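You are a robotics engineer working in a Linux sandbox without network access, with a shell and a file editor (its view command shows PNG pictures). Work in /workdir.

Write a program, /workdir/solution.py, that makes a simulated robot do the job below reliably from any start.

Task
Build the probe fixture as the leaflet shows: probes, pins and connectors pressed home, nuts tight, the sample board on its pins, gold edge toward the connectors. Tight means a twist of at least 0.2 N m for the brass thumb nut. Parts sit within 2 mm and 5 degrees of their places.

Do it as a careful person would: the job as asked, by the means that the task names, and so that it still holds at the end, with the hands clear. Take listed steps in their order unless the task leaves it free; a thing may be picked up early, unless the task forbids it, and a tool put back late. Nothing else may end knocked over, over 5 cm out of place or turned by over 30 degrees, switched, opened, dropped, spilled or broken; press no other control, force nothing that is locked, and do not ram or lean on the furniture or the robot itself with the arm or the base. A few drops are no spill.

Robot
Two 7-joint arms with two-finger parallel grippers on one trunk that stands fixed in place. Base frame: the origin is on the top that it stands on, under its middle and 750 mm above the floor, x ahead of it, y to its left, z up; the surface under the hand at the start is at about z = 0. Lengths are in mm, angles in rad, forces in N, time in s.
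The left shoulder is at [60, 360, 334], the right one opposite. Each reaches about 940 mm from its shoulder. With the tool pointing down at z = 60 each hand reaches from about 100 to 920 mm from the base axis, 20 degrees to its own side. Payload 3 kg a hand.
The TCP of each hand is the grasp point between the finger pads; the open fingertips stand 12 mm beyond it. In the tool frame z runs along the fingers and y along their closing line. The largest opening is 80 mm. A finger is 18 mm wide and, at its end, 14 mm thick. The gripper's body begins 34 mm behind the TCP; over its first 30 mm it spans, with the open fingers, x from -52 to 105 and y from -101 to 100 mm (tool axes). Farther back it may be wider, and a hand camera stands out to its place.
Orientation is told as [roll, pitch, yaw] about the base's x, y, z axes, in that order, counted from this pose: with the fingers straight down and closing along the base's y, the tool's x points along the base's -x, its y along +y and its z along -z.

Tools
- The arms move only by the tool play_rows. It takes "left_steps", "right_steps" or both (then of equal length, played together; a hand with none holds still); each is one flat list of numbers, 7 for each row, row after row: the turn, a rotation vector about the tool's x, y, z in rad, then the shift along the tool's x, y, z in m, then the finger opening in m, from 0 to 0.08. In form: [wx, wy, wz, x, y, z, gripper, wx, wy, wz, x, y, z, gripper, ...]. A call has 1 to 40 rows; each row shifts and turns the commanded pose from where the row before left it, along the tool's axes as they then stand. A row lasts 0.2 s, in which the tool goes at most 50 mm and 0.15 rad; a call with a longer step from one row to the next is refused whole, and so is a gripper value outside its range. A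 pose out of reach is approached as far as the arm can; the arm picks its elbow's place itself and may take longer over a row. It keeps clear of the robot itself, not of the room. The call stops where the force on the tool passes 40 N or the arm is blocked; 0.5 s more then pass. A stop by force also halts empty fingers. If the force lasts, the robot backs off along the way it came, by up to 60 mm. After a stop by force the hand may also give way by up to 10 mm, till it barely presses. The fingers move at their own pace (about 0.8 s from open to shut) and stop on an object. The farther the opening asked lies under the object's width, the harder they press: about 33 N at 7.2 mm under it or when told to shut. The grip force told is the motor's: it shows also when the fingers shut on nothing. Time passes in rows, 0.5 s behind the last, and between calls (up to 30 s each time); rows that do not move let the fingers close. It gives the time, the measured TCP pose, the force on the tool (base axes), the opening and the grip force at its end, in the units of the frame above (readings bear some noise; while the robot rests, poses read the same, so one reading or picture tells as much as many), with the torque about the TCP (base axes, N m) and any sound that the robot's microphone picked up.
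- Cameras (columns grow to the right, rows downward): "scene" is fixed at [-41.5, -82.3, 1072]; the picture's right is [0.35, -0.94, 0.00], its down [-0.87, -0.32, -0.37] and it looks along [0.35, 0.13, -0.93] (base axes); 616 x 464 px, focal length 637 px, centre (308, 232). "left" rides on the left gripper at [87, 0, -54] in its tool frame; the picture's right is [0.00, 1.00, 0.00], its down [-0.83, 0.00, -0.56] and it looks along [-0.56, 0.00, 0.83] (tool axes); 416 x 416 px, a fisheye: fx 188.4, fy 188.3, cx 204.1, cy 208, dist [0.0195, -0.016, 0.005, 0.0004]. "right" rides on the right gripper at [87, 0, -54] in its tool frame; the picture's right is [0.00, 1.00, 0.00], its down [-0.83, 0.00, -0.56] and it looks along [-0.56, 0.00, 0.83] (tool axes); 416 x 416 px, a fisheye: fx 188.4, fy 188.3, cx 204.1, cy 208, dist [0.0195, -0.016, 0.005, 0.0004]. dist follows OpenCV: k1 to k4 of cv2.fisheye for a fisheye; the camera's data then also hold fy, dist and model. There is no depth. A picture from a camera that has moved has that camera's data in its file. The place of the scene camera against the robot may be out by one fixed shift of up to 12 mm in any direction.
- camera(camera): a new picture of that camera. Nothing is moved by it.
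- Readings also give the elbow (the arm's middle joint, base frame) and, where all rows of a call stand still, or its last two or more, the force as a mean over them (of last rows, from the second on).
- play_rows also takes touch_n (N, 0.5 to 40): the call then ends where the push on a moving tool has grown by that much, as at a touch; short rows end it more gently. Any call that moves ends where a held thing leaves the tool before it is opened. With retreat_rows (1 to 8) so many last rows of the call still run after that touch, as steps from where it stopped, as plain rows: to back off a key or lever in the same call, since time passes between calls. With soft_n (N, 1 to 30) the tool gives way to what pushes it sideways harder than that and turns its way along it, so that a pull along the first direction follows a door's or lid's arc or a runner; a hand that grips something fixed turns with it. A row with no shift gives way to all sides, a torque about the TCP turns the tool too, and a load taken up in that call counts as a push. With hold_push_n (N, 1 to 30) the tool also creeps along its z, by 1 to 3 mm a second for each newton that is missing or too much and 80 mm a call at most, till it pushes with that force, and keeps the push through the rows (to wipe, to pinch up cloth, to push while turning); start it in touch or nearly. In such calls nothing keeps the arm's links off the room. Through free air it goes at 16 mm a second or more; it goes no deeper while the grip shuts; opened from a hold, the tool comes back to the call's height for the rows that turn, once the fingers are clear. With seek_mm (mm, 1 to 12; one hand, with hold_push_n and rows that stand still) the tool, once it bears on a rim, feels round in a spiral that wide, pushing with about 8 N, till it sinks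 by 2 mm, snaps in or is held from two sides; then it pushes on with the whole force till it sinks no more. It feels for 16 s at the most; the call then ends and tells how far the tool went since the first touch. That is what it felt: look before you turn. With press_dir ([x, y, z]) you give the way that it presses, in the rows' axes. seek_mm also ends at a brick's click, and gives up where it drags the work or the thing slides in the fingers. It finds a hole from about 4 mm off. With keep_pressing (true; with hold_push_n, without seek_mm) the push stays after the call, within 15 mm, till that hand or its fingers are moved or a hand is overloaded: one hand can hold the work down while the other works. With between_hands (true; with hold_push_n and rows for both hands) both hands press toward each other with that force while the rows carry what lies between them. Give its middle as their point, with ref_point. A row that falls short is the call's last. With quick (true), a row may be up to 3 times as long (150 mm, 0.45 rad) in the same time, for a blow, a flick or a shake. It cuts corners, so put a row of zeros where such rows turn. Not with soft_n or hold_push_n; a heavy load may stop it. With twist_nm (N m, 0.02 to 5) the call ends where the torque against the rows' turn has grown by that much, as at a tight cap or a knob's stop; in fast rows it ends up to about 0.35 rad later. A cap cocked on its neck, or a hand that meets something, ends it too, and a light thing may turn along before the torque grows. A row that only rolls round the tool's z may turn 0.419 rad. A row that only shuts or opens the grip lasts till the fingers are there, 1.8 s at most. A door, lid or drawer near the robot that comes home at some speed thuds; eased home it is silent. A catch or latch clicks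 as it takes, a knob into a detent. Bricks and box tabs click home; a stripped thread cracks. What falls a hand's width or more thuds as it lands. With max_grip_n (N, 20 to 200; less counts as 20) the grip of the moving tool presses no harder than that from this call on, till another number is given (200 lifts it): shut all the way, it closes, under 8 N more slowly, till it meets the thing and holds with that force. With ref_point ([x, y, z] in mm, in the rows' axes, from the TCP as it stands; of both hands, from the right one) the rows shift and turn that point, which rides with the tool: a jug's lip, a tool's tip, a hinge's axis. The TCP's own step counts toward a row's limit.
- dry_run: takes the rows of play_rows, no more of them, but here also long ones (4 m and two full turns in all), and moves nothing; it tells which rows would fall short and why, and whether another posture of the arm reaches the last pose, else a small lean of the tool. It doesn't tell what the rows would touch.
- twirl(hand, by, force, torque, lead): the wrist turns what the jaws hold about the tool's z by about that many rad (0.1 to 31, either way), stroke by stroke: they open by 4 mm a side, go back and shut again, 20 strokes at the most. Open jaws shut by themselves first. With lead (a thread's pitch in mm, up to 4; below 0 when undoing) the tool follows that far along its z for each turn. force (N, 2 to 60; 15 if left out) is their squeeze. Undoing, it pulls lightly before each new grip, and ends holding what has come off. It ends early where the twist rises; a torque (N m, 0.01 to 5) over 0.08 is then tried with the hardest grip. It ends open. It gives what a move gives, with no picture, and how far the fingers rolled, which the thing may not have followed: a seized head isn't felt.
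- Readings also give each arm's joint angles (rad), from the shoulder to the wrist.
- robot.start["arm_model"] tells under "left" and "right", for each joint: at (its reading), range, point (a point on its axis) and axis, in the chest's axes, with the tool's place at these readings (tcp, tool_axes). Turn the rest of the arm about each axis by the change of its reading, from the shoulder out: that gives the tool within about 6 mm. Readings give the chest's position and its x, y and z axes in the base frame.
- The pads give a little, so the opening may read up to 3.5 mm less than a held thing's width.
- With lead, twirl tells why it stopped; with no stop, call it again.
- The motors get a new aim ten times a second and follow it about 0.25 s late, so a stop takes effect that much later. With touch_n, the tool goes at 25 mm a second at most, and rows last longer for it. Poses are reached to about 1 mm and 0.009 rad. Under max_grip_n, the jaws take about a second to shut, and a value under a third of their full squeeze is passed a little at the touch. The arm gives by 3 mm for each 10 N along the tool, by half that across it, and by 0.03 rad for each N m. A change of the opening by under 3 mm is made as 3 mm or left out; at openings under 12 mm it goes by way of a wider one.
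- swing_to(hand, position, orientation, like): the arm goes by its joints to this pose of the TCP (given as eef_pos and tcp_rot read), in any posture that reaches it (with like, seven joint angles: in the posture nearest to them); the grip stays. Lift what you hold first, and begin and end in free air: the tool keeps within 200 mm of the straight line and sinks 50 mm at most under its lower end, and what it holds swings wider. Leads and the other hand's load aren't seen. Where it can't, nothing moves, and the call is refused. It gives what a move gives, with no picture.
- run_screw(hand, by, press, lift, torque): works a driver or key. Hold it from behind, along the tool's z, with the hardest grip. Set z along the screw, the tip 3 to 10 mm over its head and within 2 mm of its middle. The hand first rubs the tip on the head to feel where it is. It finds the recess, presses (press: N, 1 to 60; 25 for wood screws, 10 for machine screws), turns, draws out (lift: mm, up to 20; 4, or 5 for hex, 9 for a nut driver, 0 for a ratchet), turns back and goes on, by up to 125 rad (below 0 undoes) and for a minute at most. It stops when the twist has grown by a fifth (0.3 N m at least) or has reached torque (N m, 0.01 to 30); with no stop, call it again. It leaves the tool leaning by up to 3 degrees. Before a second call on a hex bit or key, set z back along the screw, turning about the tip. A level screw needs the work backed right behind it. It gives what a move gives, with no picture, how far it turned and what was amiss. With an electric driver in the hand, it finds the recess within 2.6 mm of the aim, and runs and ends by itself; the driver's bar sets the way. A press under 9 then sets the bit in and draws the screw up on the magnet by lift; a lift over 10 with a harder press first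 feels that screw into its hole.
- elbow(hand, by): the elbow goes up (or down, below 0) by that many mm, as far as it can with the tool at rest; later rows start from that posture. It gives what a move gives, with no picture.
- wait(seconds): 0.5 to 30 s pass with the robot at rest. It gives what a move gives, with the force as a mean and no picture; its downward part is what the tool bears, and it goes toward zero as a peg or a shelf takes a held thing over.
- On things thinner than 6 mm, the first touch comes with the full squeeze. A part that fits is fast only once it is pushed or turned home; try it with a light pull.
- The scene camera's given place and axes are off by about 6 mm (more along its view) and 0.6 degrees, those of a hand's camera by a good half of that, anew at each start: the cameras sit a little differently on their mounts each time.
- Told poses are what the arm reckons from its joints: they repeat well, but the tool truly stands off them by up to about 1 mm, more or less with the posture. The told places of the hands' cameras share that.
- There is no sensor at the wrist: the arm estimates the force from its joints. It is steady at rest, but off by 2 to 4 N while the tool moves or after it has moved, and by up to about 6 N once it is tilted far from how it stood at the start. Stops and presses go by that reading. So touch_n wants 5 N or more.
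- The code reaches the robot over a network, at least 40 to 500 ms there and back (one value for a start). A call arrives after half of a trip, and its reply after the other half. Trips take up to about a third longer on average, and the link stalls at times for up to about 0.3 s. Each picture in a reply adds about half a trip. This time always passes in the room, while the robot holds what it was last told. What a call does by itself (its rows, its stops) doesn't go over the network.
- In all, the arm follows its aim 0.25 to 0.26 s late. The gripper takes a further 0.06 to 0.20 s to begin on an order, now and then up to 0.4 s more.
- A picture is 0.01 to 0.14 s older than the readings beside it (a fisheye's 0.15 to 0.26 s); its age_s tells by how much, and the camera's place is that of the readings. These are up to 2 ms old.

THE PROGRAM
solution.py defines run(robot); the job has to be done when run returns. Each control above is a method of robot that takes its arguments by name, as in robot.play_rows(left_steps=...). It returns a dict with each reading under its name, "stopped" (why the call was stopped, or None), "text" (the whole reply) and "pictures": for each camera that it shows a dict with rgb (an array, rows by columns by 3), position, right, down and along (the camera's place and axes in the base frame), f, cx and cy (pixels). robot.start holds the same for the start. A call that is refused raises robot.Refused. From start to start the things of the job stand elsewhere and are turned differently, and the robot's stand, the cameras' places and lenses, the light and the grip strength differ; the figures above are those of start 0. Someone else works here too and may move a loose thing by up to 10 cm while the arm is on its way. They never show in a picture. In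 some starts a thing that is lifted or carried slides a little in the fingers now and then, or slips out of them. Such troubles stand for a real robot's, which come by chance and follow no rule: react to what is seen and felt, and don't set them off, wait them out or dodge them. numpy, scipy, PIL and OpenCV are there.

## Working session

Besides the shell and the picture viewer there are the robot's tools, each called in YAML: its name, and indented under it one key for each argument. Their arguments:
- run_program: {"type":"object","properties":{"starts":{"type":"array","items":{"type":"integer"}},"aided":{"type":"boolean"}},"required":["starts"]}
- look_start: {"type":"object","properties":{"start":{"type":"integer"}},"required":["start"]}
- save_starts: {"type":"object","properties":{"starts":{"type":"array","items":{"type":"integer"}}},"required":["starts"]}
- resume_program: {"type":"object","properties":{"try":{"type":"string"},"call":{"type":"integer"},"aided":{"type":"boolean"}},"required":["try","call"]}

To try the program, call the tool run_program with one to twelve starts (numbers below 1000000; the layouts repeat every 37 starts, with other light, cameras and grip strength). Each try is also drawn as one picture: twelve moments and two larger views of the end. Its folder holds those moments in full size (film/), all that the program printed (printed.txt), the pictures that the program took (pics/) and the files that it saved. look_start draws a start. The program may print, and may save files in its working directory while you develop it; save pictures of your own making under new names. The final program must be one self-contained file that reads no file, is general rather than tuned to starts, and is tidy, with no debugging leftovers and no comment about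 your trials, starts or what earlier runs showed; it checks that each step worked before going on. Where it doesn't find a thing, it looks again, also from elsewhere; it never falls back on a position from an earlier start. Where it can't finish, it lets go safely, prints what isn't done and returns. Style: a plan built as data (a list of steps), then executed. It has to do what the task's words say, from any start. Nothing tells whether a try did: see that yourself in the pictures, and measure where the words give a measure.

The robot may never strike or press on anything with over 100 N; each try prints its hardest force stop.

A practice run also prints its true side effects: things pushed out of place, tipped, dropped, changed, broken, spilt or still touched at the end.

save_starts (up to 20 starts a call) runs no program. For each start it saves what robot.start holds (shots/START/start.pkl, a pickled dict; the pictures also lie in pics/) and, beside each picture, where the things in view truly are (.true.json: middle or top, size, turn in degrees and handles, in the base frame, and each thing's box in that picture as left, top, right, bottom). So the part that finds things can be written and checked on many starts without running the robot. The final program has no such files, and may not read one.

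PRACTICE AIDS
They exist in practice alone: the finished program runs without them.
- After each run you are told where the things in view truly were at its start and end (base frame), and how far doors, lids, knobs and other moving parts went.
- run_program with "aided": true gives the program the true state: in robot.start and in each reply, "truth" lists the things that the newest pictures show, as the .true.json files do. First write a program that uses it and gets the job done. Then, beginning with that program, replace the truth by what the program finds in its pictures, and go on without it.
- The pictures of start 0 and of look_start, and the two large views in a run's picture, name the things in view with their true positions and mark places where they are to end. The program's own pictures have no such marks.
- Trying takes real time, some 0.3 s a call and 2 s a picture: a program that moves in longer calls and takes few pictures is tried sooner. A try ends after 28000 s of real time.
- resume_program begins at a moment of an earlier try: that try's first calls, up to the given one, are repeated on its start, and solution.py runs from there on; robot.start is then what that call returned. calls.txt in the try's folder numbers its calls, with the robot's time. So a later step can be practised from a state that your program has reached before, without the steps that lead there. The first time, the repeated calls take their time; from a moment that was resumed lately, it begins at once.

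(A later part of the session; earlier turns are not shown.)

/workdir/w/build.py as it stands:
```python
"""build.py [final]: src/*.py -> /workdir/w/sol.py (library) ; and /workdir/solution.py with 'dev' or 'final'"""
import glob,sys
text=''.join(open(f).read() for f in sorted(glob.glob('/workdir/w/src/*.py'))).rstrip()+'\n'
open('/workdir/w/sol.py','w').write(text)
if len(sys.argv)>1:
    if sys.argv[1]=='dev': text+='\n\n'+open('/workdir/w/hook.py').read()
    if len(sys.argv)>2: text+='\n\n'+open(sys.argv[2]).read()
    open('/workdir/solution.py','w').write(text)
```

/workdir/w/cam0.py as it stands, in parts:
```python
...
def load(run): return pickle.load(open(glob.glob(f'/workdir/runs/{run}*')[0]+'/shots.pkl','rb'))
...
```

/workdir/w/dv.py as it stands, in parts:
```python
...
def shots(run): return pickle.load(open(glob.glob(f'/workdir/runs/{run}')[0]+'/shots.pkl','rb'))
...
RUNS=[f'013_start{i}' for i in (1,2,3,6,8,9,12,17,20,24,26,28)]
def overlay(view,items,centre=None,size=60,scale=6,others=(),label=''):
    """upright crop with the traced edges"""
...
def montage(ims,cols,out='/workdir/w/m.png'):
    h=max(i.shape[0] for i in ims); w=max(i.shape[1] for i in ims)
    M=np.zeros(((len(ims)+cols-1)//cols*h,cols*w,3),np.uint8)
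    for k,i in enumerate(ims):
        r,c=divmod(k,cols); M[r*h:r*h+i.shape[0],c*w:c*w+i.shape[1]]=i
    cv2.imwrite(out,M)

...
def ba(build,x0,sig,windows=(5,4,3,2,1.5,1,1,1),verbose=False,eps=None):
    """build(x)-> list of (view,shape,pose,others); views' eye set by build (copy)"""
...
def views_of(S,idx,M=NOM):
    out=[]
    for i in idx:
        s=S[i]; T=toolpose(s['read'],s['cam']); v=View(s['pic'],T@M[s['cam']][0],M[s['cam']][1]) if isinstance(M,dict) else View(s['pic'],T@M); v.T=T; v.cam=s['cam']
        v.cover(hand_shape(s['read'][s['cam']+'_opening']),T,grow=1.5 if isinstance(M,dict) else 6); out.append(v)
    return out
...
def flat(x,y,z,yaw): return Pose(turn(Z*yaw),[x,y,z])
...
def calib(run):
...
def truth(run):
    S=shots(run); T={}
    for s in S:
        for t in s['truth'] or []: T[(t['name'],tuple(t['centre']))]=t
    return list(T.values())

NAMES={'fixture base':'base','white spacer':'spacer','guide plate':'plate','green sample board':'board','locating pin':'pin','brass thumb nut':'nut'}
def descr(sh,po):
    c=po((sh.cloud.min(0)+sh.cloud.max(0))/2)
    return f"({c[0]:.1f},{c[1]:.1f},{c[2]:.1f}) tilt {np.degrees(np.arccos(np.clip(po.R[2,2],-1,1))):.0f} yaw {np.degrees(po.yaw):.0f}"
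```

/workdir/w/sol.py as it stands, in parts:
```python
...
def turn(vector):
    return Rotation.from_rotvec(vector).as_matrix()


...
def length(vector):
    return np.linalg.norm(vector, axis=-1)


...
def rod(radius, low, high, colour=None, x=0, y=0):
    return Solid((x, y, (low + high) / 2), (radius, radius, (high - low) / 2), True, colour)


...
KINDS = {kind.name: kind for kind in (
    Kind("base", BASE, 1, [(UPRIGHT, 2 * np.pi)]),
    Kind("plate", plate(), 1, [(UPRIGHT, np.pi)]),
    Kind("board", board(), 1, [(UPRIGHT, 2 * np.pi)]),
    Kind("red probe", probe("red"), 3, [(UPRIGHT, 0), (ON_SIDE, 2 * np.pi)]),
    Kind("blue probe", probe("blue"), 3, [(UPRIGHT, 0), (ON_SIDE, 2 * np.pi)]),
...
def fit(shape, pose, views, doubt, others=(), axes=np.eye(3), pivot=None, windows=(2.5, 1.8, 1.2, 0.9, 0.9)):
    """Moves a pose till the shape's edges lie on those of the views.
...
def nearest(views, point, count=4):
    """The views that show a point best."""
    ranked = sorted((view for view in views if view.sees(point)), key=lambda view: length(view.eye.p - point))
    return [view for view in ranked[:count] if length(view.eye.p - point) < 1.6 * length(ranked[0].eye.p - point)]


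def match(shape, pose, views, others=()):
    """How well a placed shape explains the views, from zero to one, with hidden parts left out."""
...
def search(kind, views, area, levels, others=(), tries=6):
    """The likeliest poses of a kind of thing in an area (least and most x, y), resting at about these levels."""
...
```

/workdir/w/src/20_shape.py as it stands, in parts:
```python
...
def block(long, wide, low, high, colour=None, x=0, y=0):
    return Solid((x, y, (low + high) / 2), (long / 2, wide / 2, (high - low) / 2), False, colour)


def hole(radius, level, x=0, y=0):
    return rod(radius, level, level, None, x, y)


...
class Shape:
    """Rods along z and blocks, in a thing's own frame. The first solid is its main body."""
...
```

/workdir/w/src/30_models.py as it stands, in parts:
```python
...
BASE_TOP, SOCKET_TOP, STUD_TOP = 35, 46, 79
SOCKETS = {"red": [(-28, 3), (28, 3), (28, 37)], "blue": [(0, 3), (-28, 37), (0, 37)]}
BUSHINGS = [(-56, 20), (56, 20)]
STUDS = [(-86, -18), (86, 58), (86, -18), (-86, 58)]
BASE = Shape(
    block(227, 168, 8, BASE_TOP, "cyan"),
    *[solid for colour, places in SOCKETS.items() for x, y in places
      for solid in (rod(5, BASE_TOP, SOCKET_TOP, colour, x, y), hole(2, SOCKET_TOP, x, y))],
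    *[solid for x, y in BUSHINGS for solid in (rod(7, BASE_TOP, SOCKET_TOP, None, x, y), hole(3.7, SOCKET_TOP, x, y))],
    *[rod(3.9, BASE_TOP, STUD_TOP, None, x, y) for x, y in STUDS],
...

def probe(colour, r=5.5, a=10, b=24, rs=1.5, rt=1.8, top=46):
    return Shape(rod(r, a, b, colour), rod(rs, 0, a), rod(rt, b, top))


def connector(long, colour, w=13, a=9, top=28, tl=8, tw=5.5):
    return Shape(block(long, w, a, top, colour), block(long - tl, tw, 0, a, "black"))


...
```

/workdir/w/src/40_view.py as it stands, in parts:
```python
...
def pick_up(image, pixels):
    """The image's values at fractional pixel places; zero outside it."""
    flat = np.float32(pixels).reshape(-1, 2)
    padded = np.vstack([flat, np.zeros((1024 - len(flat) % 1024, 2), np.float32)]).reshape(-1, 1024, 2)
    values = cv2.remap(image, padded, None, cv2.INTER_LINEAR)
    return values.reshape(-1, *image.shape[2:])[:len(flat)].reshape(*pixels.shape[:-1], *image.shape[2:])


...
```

View /workdir/w/m.png

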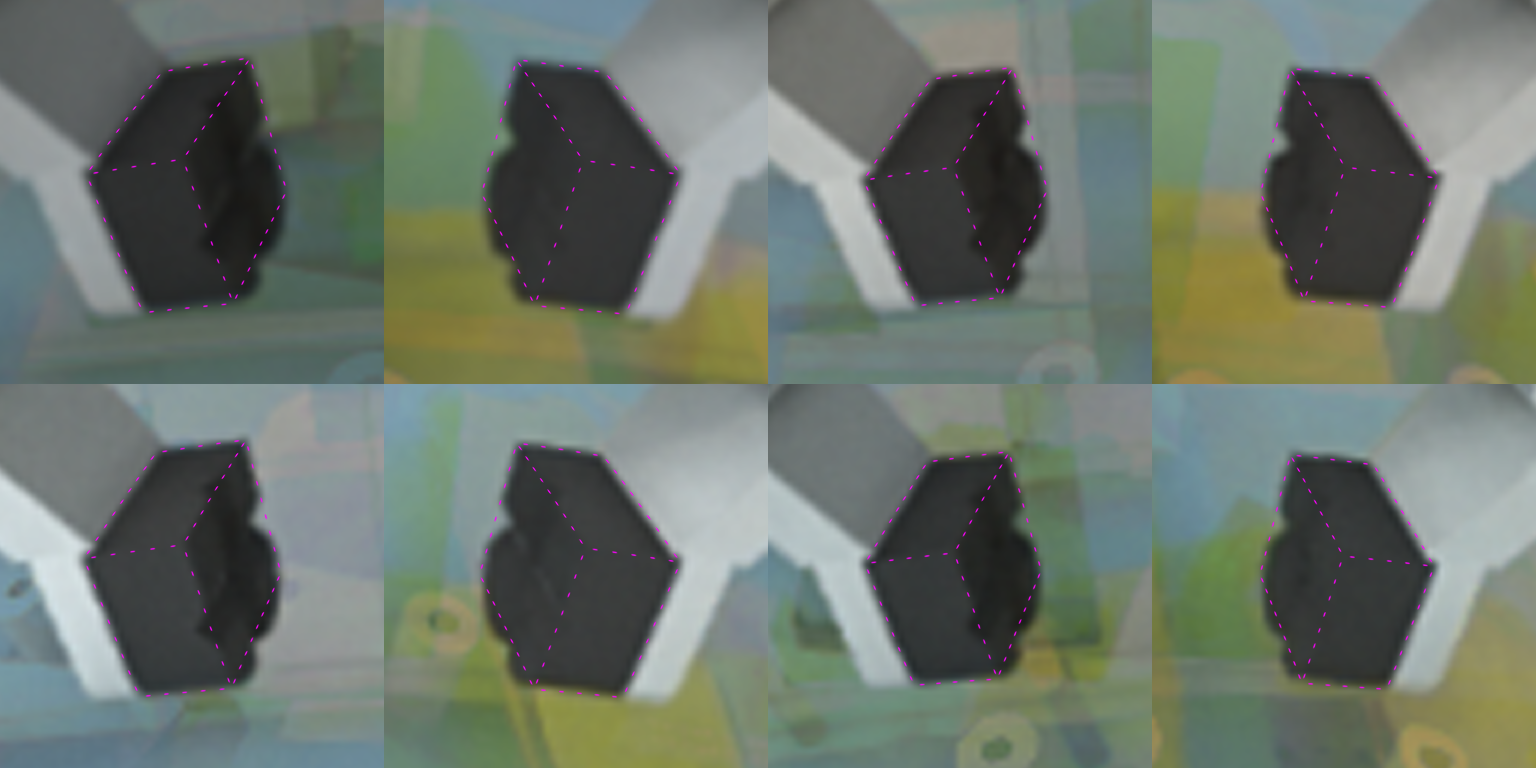

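```bash
cd /workdir/w && sed -i 's/\.reshape(\*pixels.shape\[:-1\], \*image.shape\[2:\])/.reshape(pixels.shape[:-1] + image.shape[2:])/' src/40_view.py && python3 build.py && python3 t12.py 28 9
```

```text
013_start28 [197.9 202.6 200.9] [193.  200.3 199.1]
 base 21.2s 0.59 [-0.3 -0.7  3.2] t0/0 || next [0.2, 0.1]
 plate 5.9s 0.57 [-0.5  0.   1.4] t8/8 || next [0.13, 0.11]
 board 6.8s 0.42 [ 0.4 -0.2 -0.4] t1/0 || next []
 red probe 5.7s 0.45 [-0.2 -0.6  0.3] t3/0 | 0.42 [-0.2 -1.1 -1.1] t1/0 | 0.40 [-0.3 -1.1 -0.2] t0/0 || next []
 blue probe 4.4s 0.43 [-0.4 -0.6  0.2] t1/0 | 0.42 [-0.5 -1.  -0. ] t1/0 | 0.40 [-0.3 -0.8  0.5] t1/0 || next []
 spacer 6.6s 0.49 [-0.6 -0.8  0. ] t1/0 | 0.40 [-0.7 -1.1  0.7] t0/0 | 0.36 [ 0.5 -1.1 -0.3] t1/0 | 0.35 [-1.1 -1.   0.9] t0/0 || next [0.28, 0.25]
 nut 5.5s 0.63 ?(334.4,-111.1,17.4) tilt 1 yaw 4 | 0.62 ?(342.6,-171.2,17.6) tilt 1 yaw -14 | 0.55 ?(431.1,-3.2,16.2) tilt 2 yaw -2 | 0.55 ?(209.5,-167.8,12.4) tilt 7 yaw 2 || next [0.27, 0.21]
 green connector 12.5s 0.52 ?(425.5,-130.8,25.1) tilt 3 yaw 91 || next [0.26, 0.26]
 pin 10.2s 0.35 [-0.6  0.7  0.2] t4/0 | 0.34 [-0.6 -0.2 -1.4] t2/0 || next [0.33, 0.27]
 grey connector 14.0s 0.44 [-0.6 -0.9  1.1] t1/0 || next [0.33, 0.29]
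013_start9 [195.6 211.8 218.3] [190.9 204.4 210.6]
 base 19.8s 0.49 [ 0.2 -0.7  3. ] t0/0 || next [0.19, 0.03]
 plate 6.8s 0.58 [ 0.1 -0.5  2.7] t8/9 || next [0.09, 0.06]
 board 7.1s 0.44 [ 0.4 -0.4  0.1] t0/0 || next []
 red probe 7.6s 0.41 [ 0.  -0.8  0. ] t2/0 | 0.36 [-0.1 -0.9 -0.2] t2/0 | 0.34 [-0.3 -0.9 -1.3] t2/0 || next []
 blue probe 3.7s 0.41 [-0.3 -0.6  0.2] t1/0 | 0.39 [-0.2 -0.6 -0.1] t2/0 | 0.35 [-0.3 -1.  -0.4] t2/0 || next []
 spacer 7.0s 0.57 [-1.1 -1.4  2.2] t88/90 | 0.45 [-0.5 -0.7  1.2] t1/0 | 0.43 [-0.6 -1.  -0.4] t1/0 | 0.37 [-0.6 -1.2  1. ] t1/0 || next [0.23, 0.23]
 nut 6.0s 0.67 ?(336.6,-153.1,17.4) tilt 1 yaw 14 | 0.66 ?(339.9,-202.6,17.3) tilt 2 yaw -2 | 0.65 ?(333.7,-103.2,17.2) tilt 3 yaw 11 | 0.63 ?(315.0,-44.9,16.5) tilt 1 yaw -7 || next [0.14]
 green connector 11.3s 0.42 ?(449.9,-202.4,14.9) tilt 91 yaw 32 || next [0.22, 0.21]
 pin 10.2s 0.35 ?(267.8,435.6,16.0) tilt 103 yaw -100 | 0.34 [-0.1 -0.9 -0.7] t3/0 || next [0.32, 0.28]
 grey connector 14.8s 0.35 ?(269.7,388.9,8.4) tilt 13 yaw 89 || next [0.35, 0.3]
```

```bash
cd /workdir/w && cat > t13.py <<'E'
from dv import *
import inspect
np.set_printoptions(precision=2,suppress=True,linewidth=200)
which=sys.argv[1]
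cfg={'probe':(lambda *a:probe('red',*a),[5.5,10,24,1.5,1.8,46],[1,2,0,0,.5,2],'probe'),
'pin':(pin,[6,10,47,3.5,2.3,56],[1,2,0,0,.5,2],'pin'),
'spacer':(spacer,[8.5,29,4.5],[1,2,1],'spacer'),
'nut':(nut,[12.5,12,4],[1,2,1],'nut'),
'grey':(lambda L,*a:connector(L,'grey',*a),[44,13,9,28,8,5.5],[1,1,2,0,2,1],'grey connector'),
'green':(lambda L,*a:connector(L,'green',*a),[34,13,9,28,8,5.5],[1,1,2,0,2,1],'green connector'),
'plate':(plate,[204,104,5,42,10,45,19,4.4,6.5,2.45],[1,1,1,2,1,1,2,.5,.5,.5],'plate'),
'board':(board,[136,56,2.5,27,28,0,3.5,18,2.5,100,8,-24,20,12,32,12,10],[1,1,1,2,2,2,2,2,.5,8,2,2,3,3,4,4,3],'board')}
mk,p0,sig,name=cfg[which]
if len(sys.argv)>2: p0=eval(sys.argv[2])
items=[]
for run in RUNS[:6] if which in('probe','pin','spacer','plate','board') else RUNS:
    S=shots(run); M=calib(run); T=truth(run); V=views_of(S,range(len(S)),M)
    k=KINDS['red probe' if name=='probe' else name]; sh=k.shape=mk(*p0)
    if name in('nut','green connector'):
        c=np.mean([t['centre'] for t in T if 'probe' in t['name']],0)
        F=search(k,V[1:4]+V[8:10],(300,470,c[1]-130,c[1]+110),[6],tries=2)[:1]
    else:
        F=[]
        for t in [t for t in T if NAMES.get(t['name'],t['name'])==k.name][:2]:
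            F+=search(k,nearest(V,np.array(t['centre'],float),5),(t['centre'][0]-5,t['centre'][0]+5,t['centre'][1]-5,t['centre'][1]+5),[t['foot_top_z'][0]+(10 if name=='plate' else 0)],tries=1)[:1]
    for sc,po in F: items.append((nearest(V,po(sh.middle),4),po))
P=np.array(p0,float)
for it in range(4):
    sh=mk(*P); items=[(V,fit(sh,po,V,[.1,.1,.1,2,2,2],windows=(1.5,1,1))) for V,po in items]
    def build(x):
        s=mk(*x); return [(v,s,po,()) for V,po in items for v in V]
    # keep the sample counts fixed
    old=sol.spread; memo={}
    def rec(lo,hi,st,cnt=[0]):
        key=rec.i; rec.i+=1; n=memo.setdefault(key,len(old(lo,hi,st))); return lo+(np.arange(n)+.5)*(hi-lo)/n
    def build2(x): rec.i=0; sol.spread=rec; r=build(x); sol.spread=old; return r
    P,rms,sd=ba(build2,P,sig,windows=(3 if it==0 else 1.5,1.5,1)); print(P.round(2).tolist(),rms.round(2))
sh=mk(*P)
print([f'{match(sh,po,V):.2f} z{po.p[2]:.1f} t{np.degrees(np.arccos(po.R[2,2])):.0f}' for V,po in items])
size={'plate':130,'board':90}.get(which,32)
pickle.dump([overlay(v,[(sh,po)],po(sh.middle),size,(160 if size<50 else 320)/size) for V,po in items[:3 if size<50 else 1] for v in V[:2]][:5],open(f'ov_{which}.pkl','wb'))
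E
(for w in probe pin spacer nut; do echo $w; python3 t13.py $w; done > o1.txt 2>&1 &  for w in grey green plate board; do echo $w; python3 t13.py $w; done > o2.txt 2>&1; wait); cat o1.txt o2.txt
python3 - <<'E'
import sys; sys.path.insert(0,'/workdir/w')
from dv import *
I=[]
for w in 'probe pin spacer nut grey green'.split():
    x=pickle.load(open(f'ov_{w}.pkl','rb')); I+=(x+x)[:5]
montage(I,5)
montage(sum([pickle.load(open(f'ov_{w}.pkl','rb')) for w in('plate','board')],[]),2,'m2.png')
E
```

```text
probe
[5.37, 9.61, 24.0, 1.5, 1.39, 44.39] 0.36
[5.36, 9.64, 24.0, 1.5, 1.36, 43.48] 0.34
[5.35, 9.64, 24.0, 1.5, 1.35, 43.08] 0.34
[5.35, 9.62, 24.0, 1.5, 1.35, 42.86] 0.34
['0.43 z8.8 t0', '0.46 z8.2 t1', '0.46 z8.9 t0', '0.45 z8.7 t1', '0.42 z9.4 t2', '0.45 z9.3 t1', '0.45 z9.1 t1', '0.42 z9.0 t1', '0.45 z8.3 t1', '0.44 z8.1 t1', '0.43 z9.0 t2', '0.43 z8.2 t0']
pin
[5.82, 9.72, 47.0, 3.5, 2.2, 55.47] 0.48
[5.79, 9.78, 47.0, 3.5, 2.2, 55.33] 0.47
[5.78, 9.91, 47.0, 3.5, 2.21, 55.17] 0.46
[5.78, 10.0, 47.0, 3.5, 2.21, 54.99] 0.46
['0.32 z7.4 t4', '0.28 z6.9 t3', '0.30 z4.0 t6', '0.31 z7.6 t4', '0.39 z8.9 t1', '0.36 z7.9 t2', '0.38 z9.9 t1', '0.38 z8.0 t1', '0.40 z8.9 t1', '0.41 z7.8 t1', '0.31 z6.5 t5', '0.39 z9.0 t2']
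spacer
[8.83, 28.88, 4.08] 0.34
[8.91, 28.82, 4.07] 0.32
[8.93, 28.77, 4.08] 0.31
[8.93, 28.72, 4.09] 0.31
['0.42 z8.3 t0', '0.49 z7.9 t7', '0.42 z8.4 t1', '0.37 z8.7 t17', '0.35 z8.6 t2', '0.34 z8.9 t1', '0.40 z8.0 t1', '0.36 z8.2 t13', '0.50 z8.3 t1', '0.56 z8.0 t1', '0.45 z8.6 t1', '0.51 z8.6 t1']
nut
[12.43, 11.87, 4.2] 0.31
[12.44, 11.75, 4.2] 0.3
[12.44, 11.63, 4.2] 0.3
[12.45, 11.54, 4.21] 0.3
['0.67 z11.1 t5', '0.70 z11.7 t5', '0.66 z12.2 t3', '0.65 z11.4 t5', '0.68 z11.4 t2', '0.68 z11.0 t4', '0.65 z11.4 t2', '0.63 z11.9 t3', '0.70 z11.5 t5', '0.60 z11.5 t2', '0.66 z11.5 t2', '0.65 z11.2 t2']
grey
[43.67, 12.83, 8.72, 28.0, 7.04, 5.79] 0.46
[43.55, 12.78, 8.58, 28.0, 7.2, 5.86] 0.45
[43.49, 12.75, 8.5, 28.0, 7.31, 5.92] 0.44
[43.44, 12.72, 8.41, 28.0, 7.41, 5.98] 0.44
['0.30 z13.8 t11', '0.36 z13.8 t89', '0.49 z8.3 t3', '0.31 z11.2 t15', '0.36 z6.0 t12', '0.45 z14.0 t91', '0.34 z10.1 t14', '0.54 z7.5 t1', '0.39 z10.1 t97', '0.31 z9.9 t69', '0.51 z7.6 t1', '0.31 z12.2 t16']
green
[33.76, 12.72, 8.69, 28.0, 6.9, 5.96] 0.46
[33.64, 12.62, 8.55, 28.0, 7.17, 6.1] 0.45
[33.6, 12.57, 8.46, 28.0, 7.34, 6.18] 0.45
[33.58, 12.56, 8.38, 28.0, 7.53, 6.21] 0.44
['0.51 z7.0 t1', '0.33 z10.7 t13', '0.35 z9.0 t58', '0.54 z7.2 t1', '0.53 z7.9 t2', '0.46 z14.5 t90', '0.29 z11.9 t13', '0.59 z7.8 t1', '0.45 z14.3 t90', '0.59 z8.0 t2', '0.31 z13.0 t12', '0.32 z14.0 t16']
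plate
[204.12, 104.26, 5.11, 42.7, 9.13, 45.06, 17.69, 4.1, 6.31, 2.28] 0.33
[204.19, 104.34, 5.1, 42.77, 9.12, 45.09, 17.61, 4.09, 6.32, 2.28] 0.32
[204.23, 104.34, 5.08, 42.79, 9.12, 45.09, 17.57, 4.1, 6.31, 2.28] 0.32
[204.24, 104.36, 5.06, 42.79, 9.12, 45.1, 17.55, 4.1, 6.31, 2.28] 0.32
['0.51 z16.2 t8', '0.56 z19.3 t0', '0.50 z19.3 t0', '0.58 z17.0 t8', '0.63 z17.3 t17', '0.66 z19.0 t8']
board
[135.96, 55.47, 2.35, 26.46, 27.71, -0.1, 3.8, 18.76, 2.47, 102.54, 6.81, -24.4, 19.22, 12.56, 33.74, 14.82, 12.11] 0.36
[135.95, 55.48, 2.31, 26.41, 27.73, -0.13, 3.88, 18.68, 2.46, 102.62, 6.77, -24.44, 18.52, 12.6, 34.06, 14.89, 11.8] 0.35
[135.89, 55.5, 2.27, 26.42, 27.77, -0.1, 3.93, 18.58, 2.47, 102.62, 6.78, -24.43, 18.48, 12.63, 34.11, 14.92, 11.64] 0.35
[135.87, 55.51, 2.22, 26.42, 27.76, -0.08, 3.96, 18.51, 2.47, 102.61, 6.78, -24.43, 18.48, 12.63, 34.12, 14.94, 11.55] 0.35
['0.59 z19.0 t1', '0.59 z19.0 t0', '0.54 z19.4 t1', '0.52 z19.3 t1', '0.54 z19.0 t0', '0.58 z18.8 t0']
```

View /workdir/w/m.png

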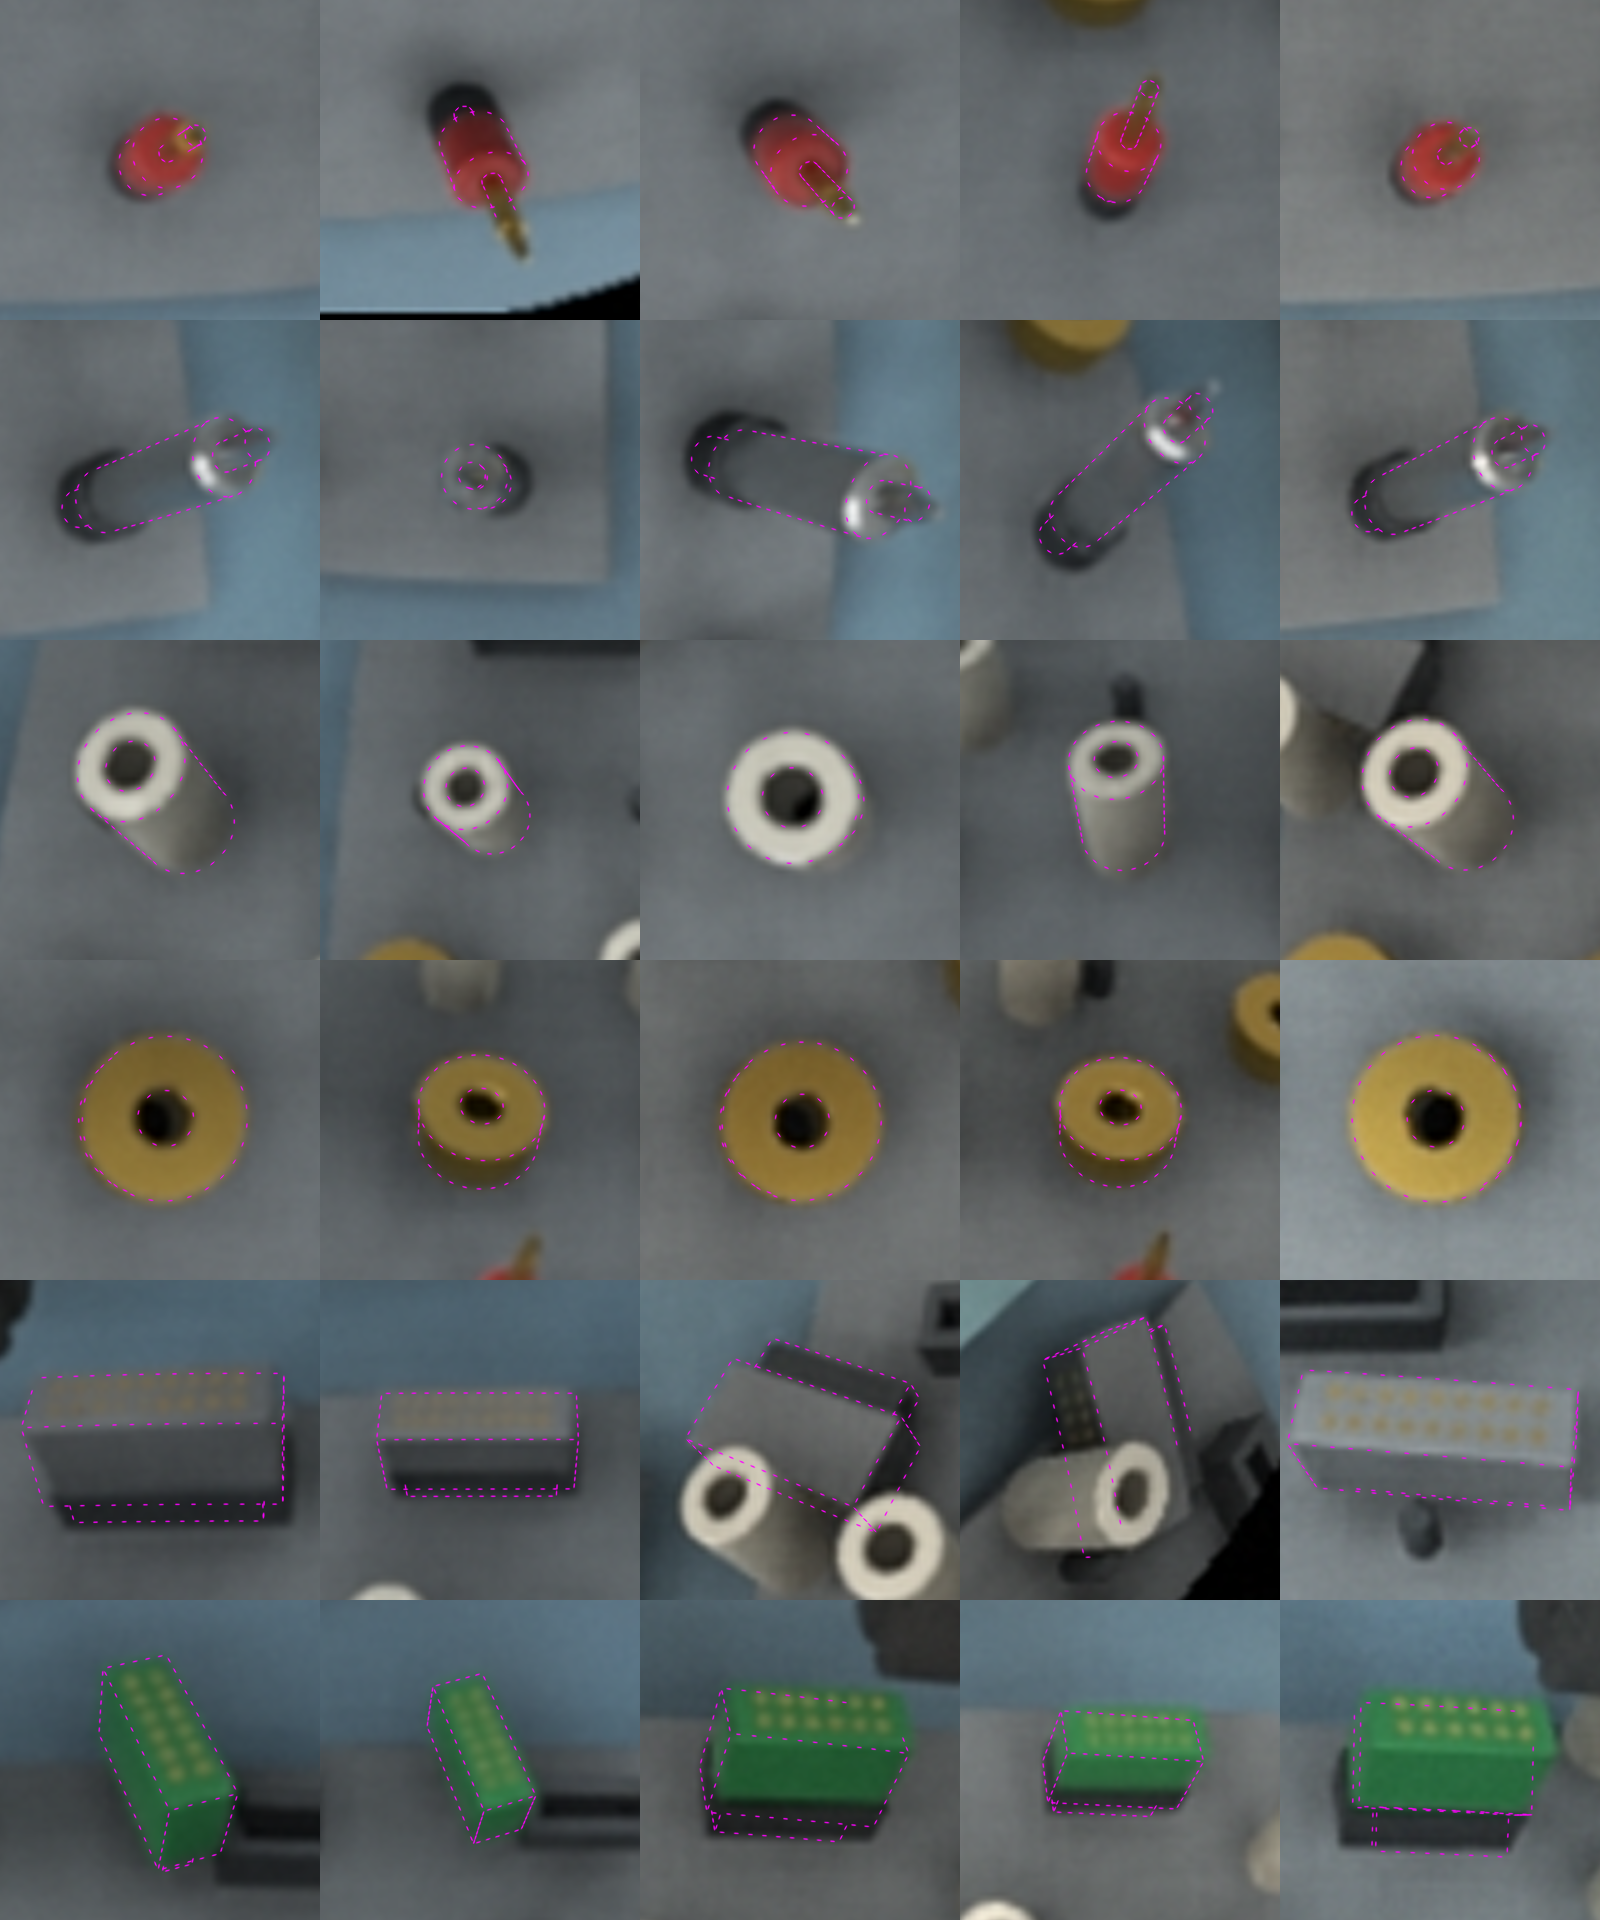

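```bash
cd /workdir/w && cat > t14.py <<'E'
from dv import *
I=[cv2.resize(i,None,fx=.62,fy=.62,interpolation=cv2.INTER_AREA) for i in sum([pickle.load(open(f'ov_{w}.pkl','rb')) for w in('plate','board')],[])]
run='013_start24'; S=shots(run); M=calib(run); V=views_of(S,range(10),M); T=truth(run)
k=KINDS['nut']; F=search(k,V,(200,480,-330,60),[5]); seen=[]
for sc,po in F:
    c=po(k.shape.middle)
    if any(length(c-s)<10 for s in seen): continue
    seen.append(c); print(round(sc,2),descr(k.shape,po))
    if po.R[2,2]<.5 and sc>.3 and len(I)<8: I+=[overlay(v,[],c,25,8) for v in nearest(V,c,4)]
montage(I,4)
E
python3 t14.py
```

```text
0.59 (335.5,-110.2,17.3) tilt 3 yaw -18
0.57 (335.0,-260.8,16.6) tilt 3 yaw -19
0.56 (335.2,-160.4,17.4) tilt 1 yaw -12
0.19 (455.6,-213.1,9.9) tilt 6 yaw -2
```

View /workdir/w/m.png

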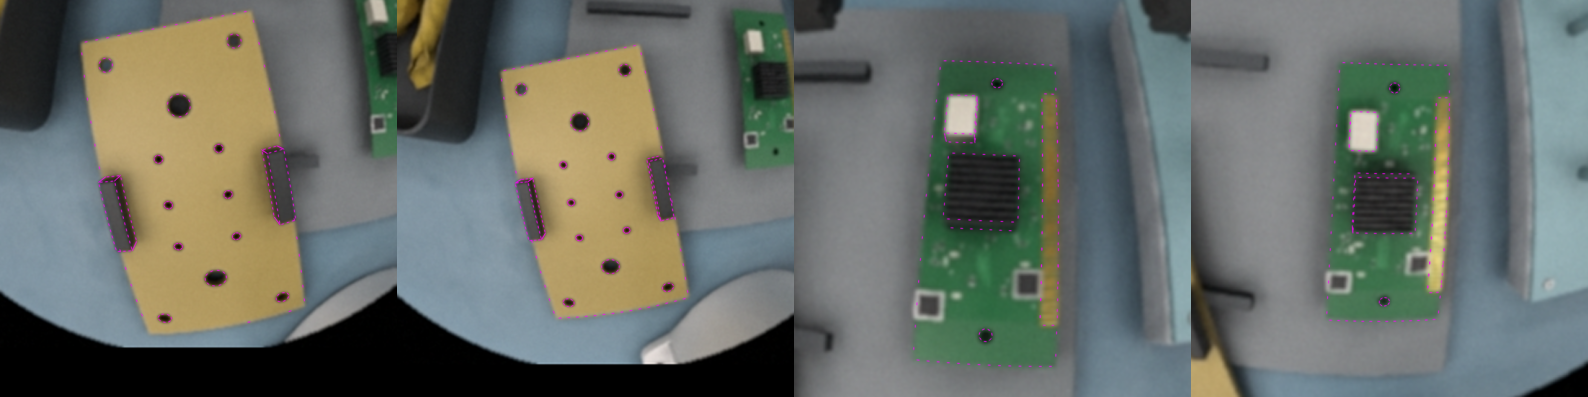

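```bash
cd /workdir/w && python3 - <<'E'
from dv import *
run='013_start24'; S=shots(run); M=calib(run); V=views_of(S,range(10),M)
montage([overlay(v,[],[440,-205,12],50,4) for v in [V[1],V[2],V[3],V[8]]],4)
E
```

```text
(no output)
```

View /workdir/w/m.png

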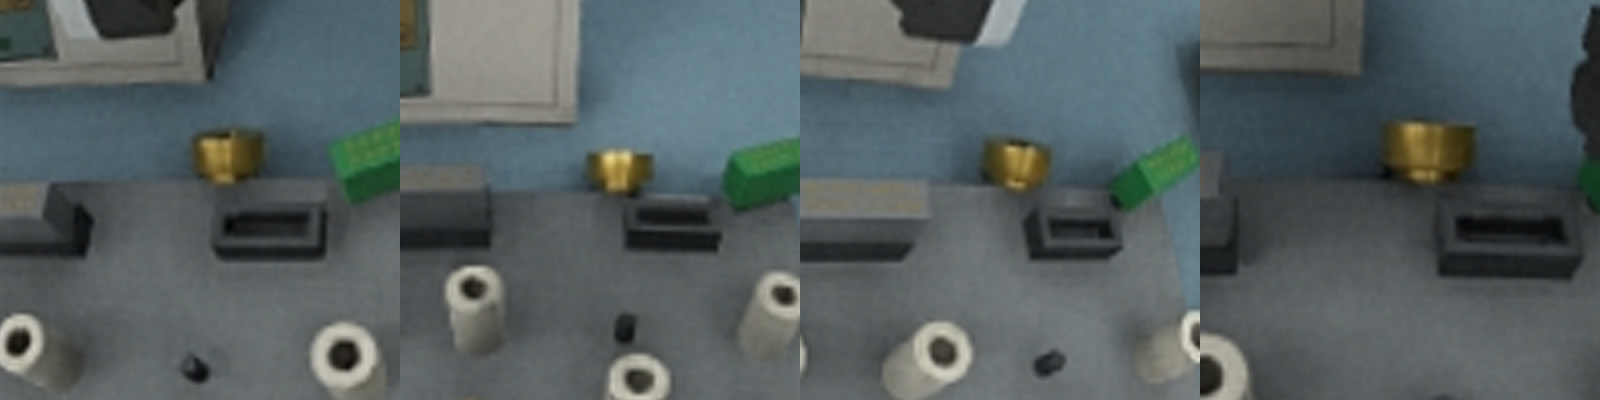

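```bash
cd /workdir/w && python3 - <<'E'
f='/workdir/w/src/30_models.py'; s=open(f).read()
a=s.index('def probe(colour'); b=s.index('MOUNT = ')
s=s[:a]+'''PLATE = Shape(
    block(204, 104, 0, 5, "yellow"), *[block(42.6, 9, 5, 18, "black", y=side * 45) for side in (-1, 1)],
    *[hole(4.1, 5, x, y - 20) for x, y in STUDS], *[hole(6.3, 5, x, y - 20) for x, y in BUSHINGS],
    *[hole(2.3, 5, x, y - 20) for places in SOCKETS.values() for x, y in places], step=4)
BOARD = Shape(
    block(136, 55.6, 0, 2.2, "green"), block(26.4, 27.8, 2.2, 18.3, "black", y=4),
    block(102.6, 6.8, 1.8, 2.7, "yellow", y=-24.4), block(18.5, 12.6, 2.2, 11.5, "white", 34, 15),
    *[hole(2.5, 2.2, x, y - 20) for x, y in BUSHINGS], step=4)
PIN = Shape(rod(5.8, 10, 47, "steel"), rod(3.5, 0, 10), rod(2.2, 47, 56))
SPACER = Shape(rod(8.8, 0, 29, "white"), hole(4.1, 29), hole(4.1, 0))
NUT = Shape(rod(12.4, 4, 15.4, "brass"), rod(7.5, 0, 4, "brass"), hole(4.2, 15.4), hole(4.2, 0))


def probe(colour):
    return Shape(rod(5.4, 10, 24, colour), rod(1.5, 0, 10), rod(1.4, 24, 45))


def connector(long, colour):
    return Shape(block(long - 0.4, 12.7, 8.5, 28, colour), block(long - 7.5, 6, 0, 8.5, "black"))


# A way to rest: its axes, the turn about the vertical after which it looks the same (0: any), how
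# far it may lean, and, if it stands in a holder of the tray, that holder and the level of its foot.
Stance = namedtuple("Stance", "axes period lean holder level", defaults=(1.0, None, None))


def tipped(*degrees, axis=Y):
    return [Stance(turn(axis * np.radians(angle)), 2 * np.pi) for angle in degrees]


@dataclass(eq=False)
class Kind:
    name: str
    shape: Shape
    count: int
    stances: list


def probe_kind(colour):
    return Kind(f"{colour} probe", probe(colour), 3,
                [Stance(np.eye(3), 0, 0, rod(5.8, -2, 10, "black"), 9), *tipped(90, 45, 135)])


def connector_kind(colour, long):
    return Kind(f"{colour} connector", connector(long, colour), 1,
                [Stance(np.eye(3), np.pi, 0, block(long - 1, 13, -4, 8, "black"), 11), Stance(np.eye(3), np.pi),
                 *tipped(90, 45, axis=X), *tipped(90, 180, 45), *tipped(135, axis=X)])


KINDS = {kind.name: kind for kind in (
    Kind("base", BASE, 1, [Stance(np.eye(3), 2 * np.pi, 0, None, 0)]),
    Kind("plate", PLATE, 1, [Stance(np.eye(3), np.pi)]),
    Kind("board", BOARD, 1, [Stance(np.eye(3), 2 * np.pi)]),
    probe_kind("red"), probe_kind("blue"),
    Kind("pin", PIN, 2, [Stance(np.eye(3), 0, 0, rod(7, -2, 10, "black"), 9), *tipped(90, 45, 135)]),
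    Kind("nut", NUT, 4, [Stance(np.eye(3), 0), *tipped(60, 100, 180)]),
    Kind("spacer", SPACER, 4, [Stance(np.eye(3), 0), Stance(turn(Y * np.pi / 2), np.pi), *tipped(45)]),
    connector_kind("green", 34), connector_kind("grey", 44),
)}

'''+s[b:]
s=s.replace('block(227, 168, 8, BASE_TOP','block(227, 168, 0, BASE_TOP')
open(f,'w').write(s)
E
cat > t15.py <<'E'
from dv import *
np.set_printoptions(precision=2,suppress=True,linewidth=200)
cfg={'red probe':(lambda r,a,b:rod(r,a,b,'black'),[5.8,-2,10],9),'pin':(lambda r,a,b:rod(r,a,b,'black'),[7,-2,10],9),
'grey connector':(lambda l,w,a,b:block(l,w,a,b,'black'),[43,13,-4,8],11)}
I=[]
for name,(mk,P,z) in cfg.items():
    k=KINDS[name]; items=[]; P=np.array(P,float); make=lambda x:Shape(*k.shape.solids,mk(*x))
    for run in RUNS:
        S=shots(run); M=calib(run); T=truth(run); V=views_of(S,range(10),M)
        for t in [t for t in T if NAMES.get(t['name'],t['name'])==name and t['tilt']==0 and t['foot_top_z'][0]>8][:1]:
            items.append((nearest(V,np.array(t['centre'],float),4),flat(*t['centre'][:2],z,np.radians(t['yaw']))))
    for it in range(3):
        sh=make(P); items=[(V,fit(sh,po,V,[0,0,.05,2,2,.5],windows=(1.5,1,1))) for V,po in items]
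        old=sol.spread; memo={}
        def rec(lo,hi,st):
            key=rec.i; rec.i+=1; n=memo.setdefault(key,len(old(lo,hi,st))); return lo+(np.arange(n)+.5)*(hi-lo)/n
        def build2(x): rec.i=0; sol.spread=rec; s=make(x); sol.spread=old; return [(v,s,po,()) for V,po in items for v in V]
        P,rms,sd=ba(build2,P,[1]*len(P),windows=(2,1.5,1))
    print(name,P,rms,[round(po.p[2],1) for _,po in items]); sh=make(P)
    I+=[overlay(v,[(sh,po)],po(sh.middle),32,5) for V,po in items[:3] for v in V[1:3]][:5]
montage(I,5)
E
python3 build.py; python3 t15.py
```

```text
red probe [ 5.83 -0.59 10.59] 0.33862096391844587 [np.float64(8.9), np.float64(8.9), np.float64(9.4), np.float64(9.0), np.float64(8.5), np.float64(8.8), np.float64(8.6), np.float64(8.6), np.float64(8.1), np.float64(8.6), np.float64(9.9), np.float64(9.4)]
pin [ 7.97  0.45 10.4 ] 0.3653316275544944 [np.float64(8.5), np.float64(8.1), np.float64(9.0), np.float64(8.9), np.float64(8.6), np.float64(8.6), np.float64(7.6), np.float64(8.6), np.float64(7.9), np.float64(8.4), np.float64(8.7), np.float64(9.0)]
grey connector [45.41 14.29 -3.78 10.48] 0.35008876917351933 [np.float64(11.2), np.float64(11.4), np.float64(11.7), np.float64(12.0), np.float64(11.3)]
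```

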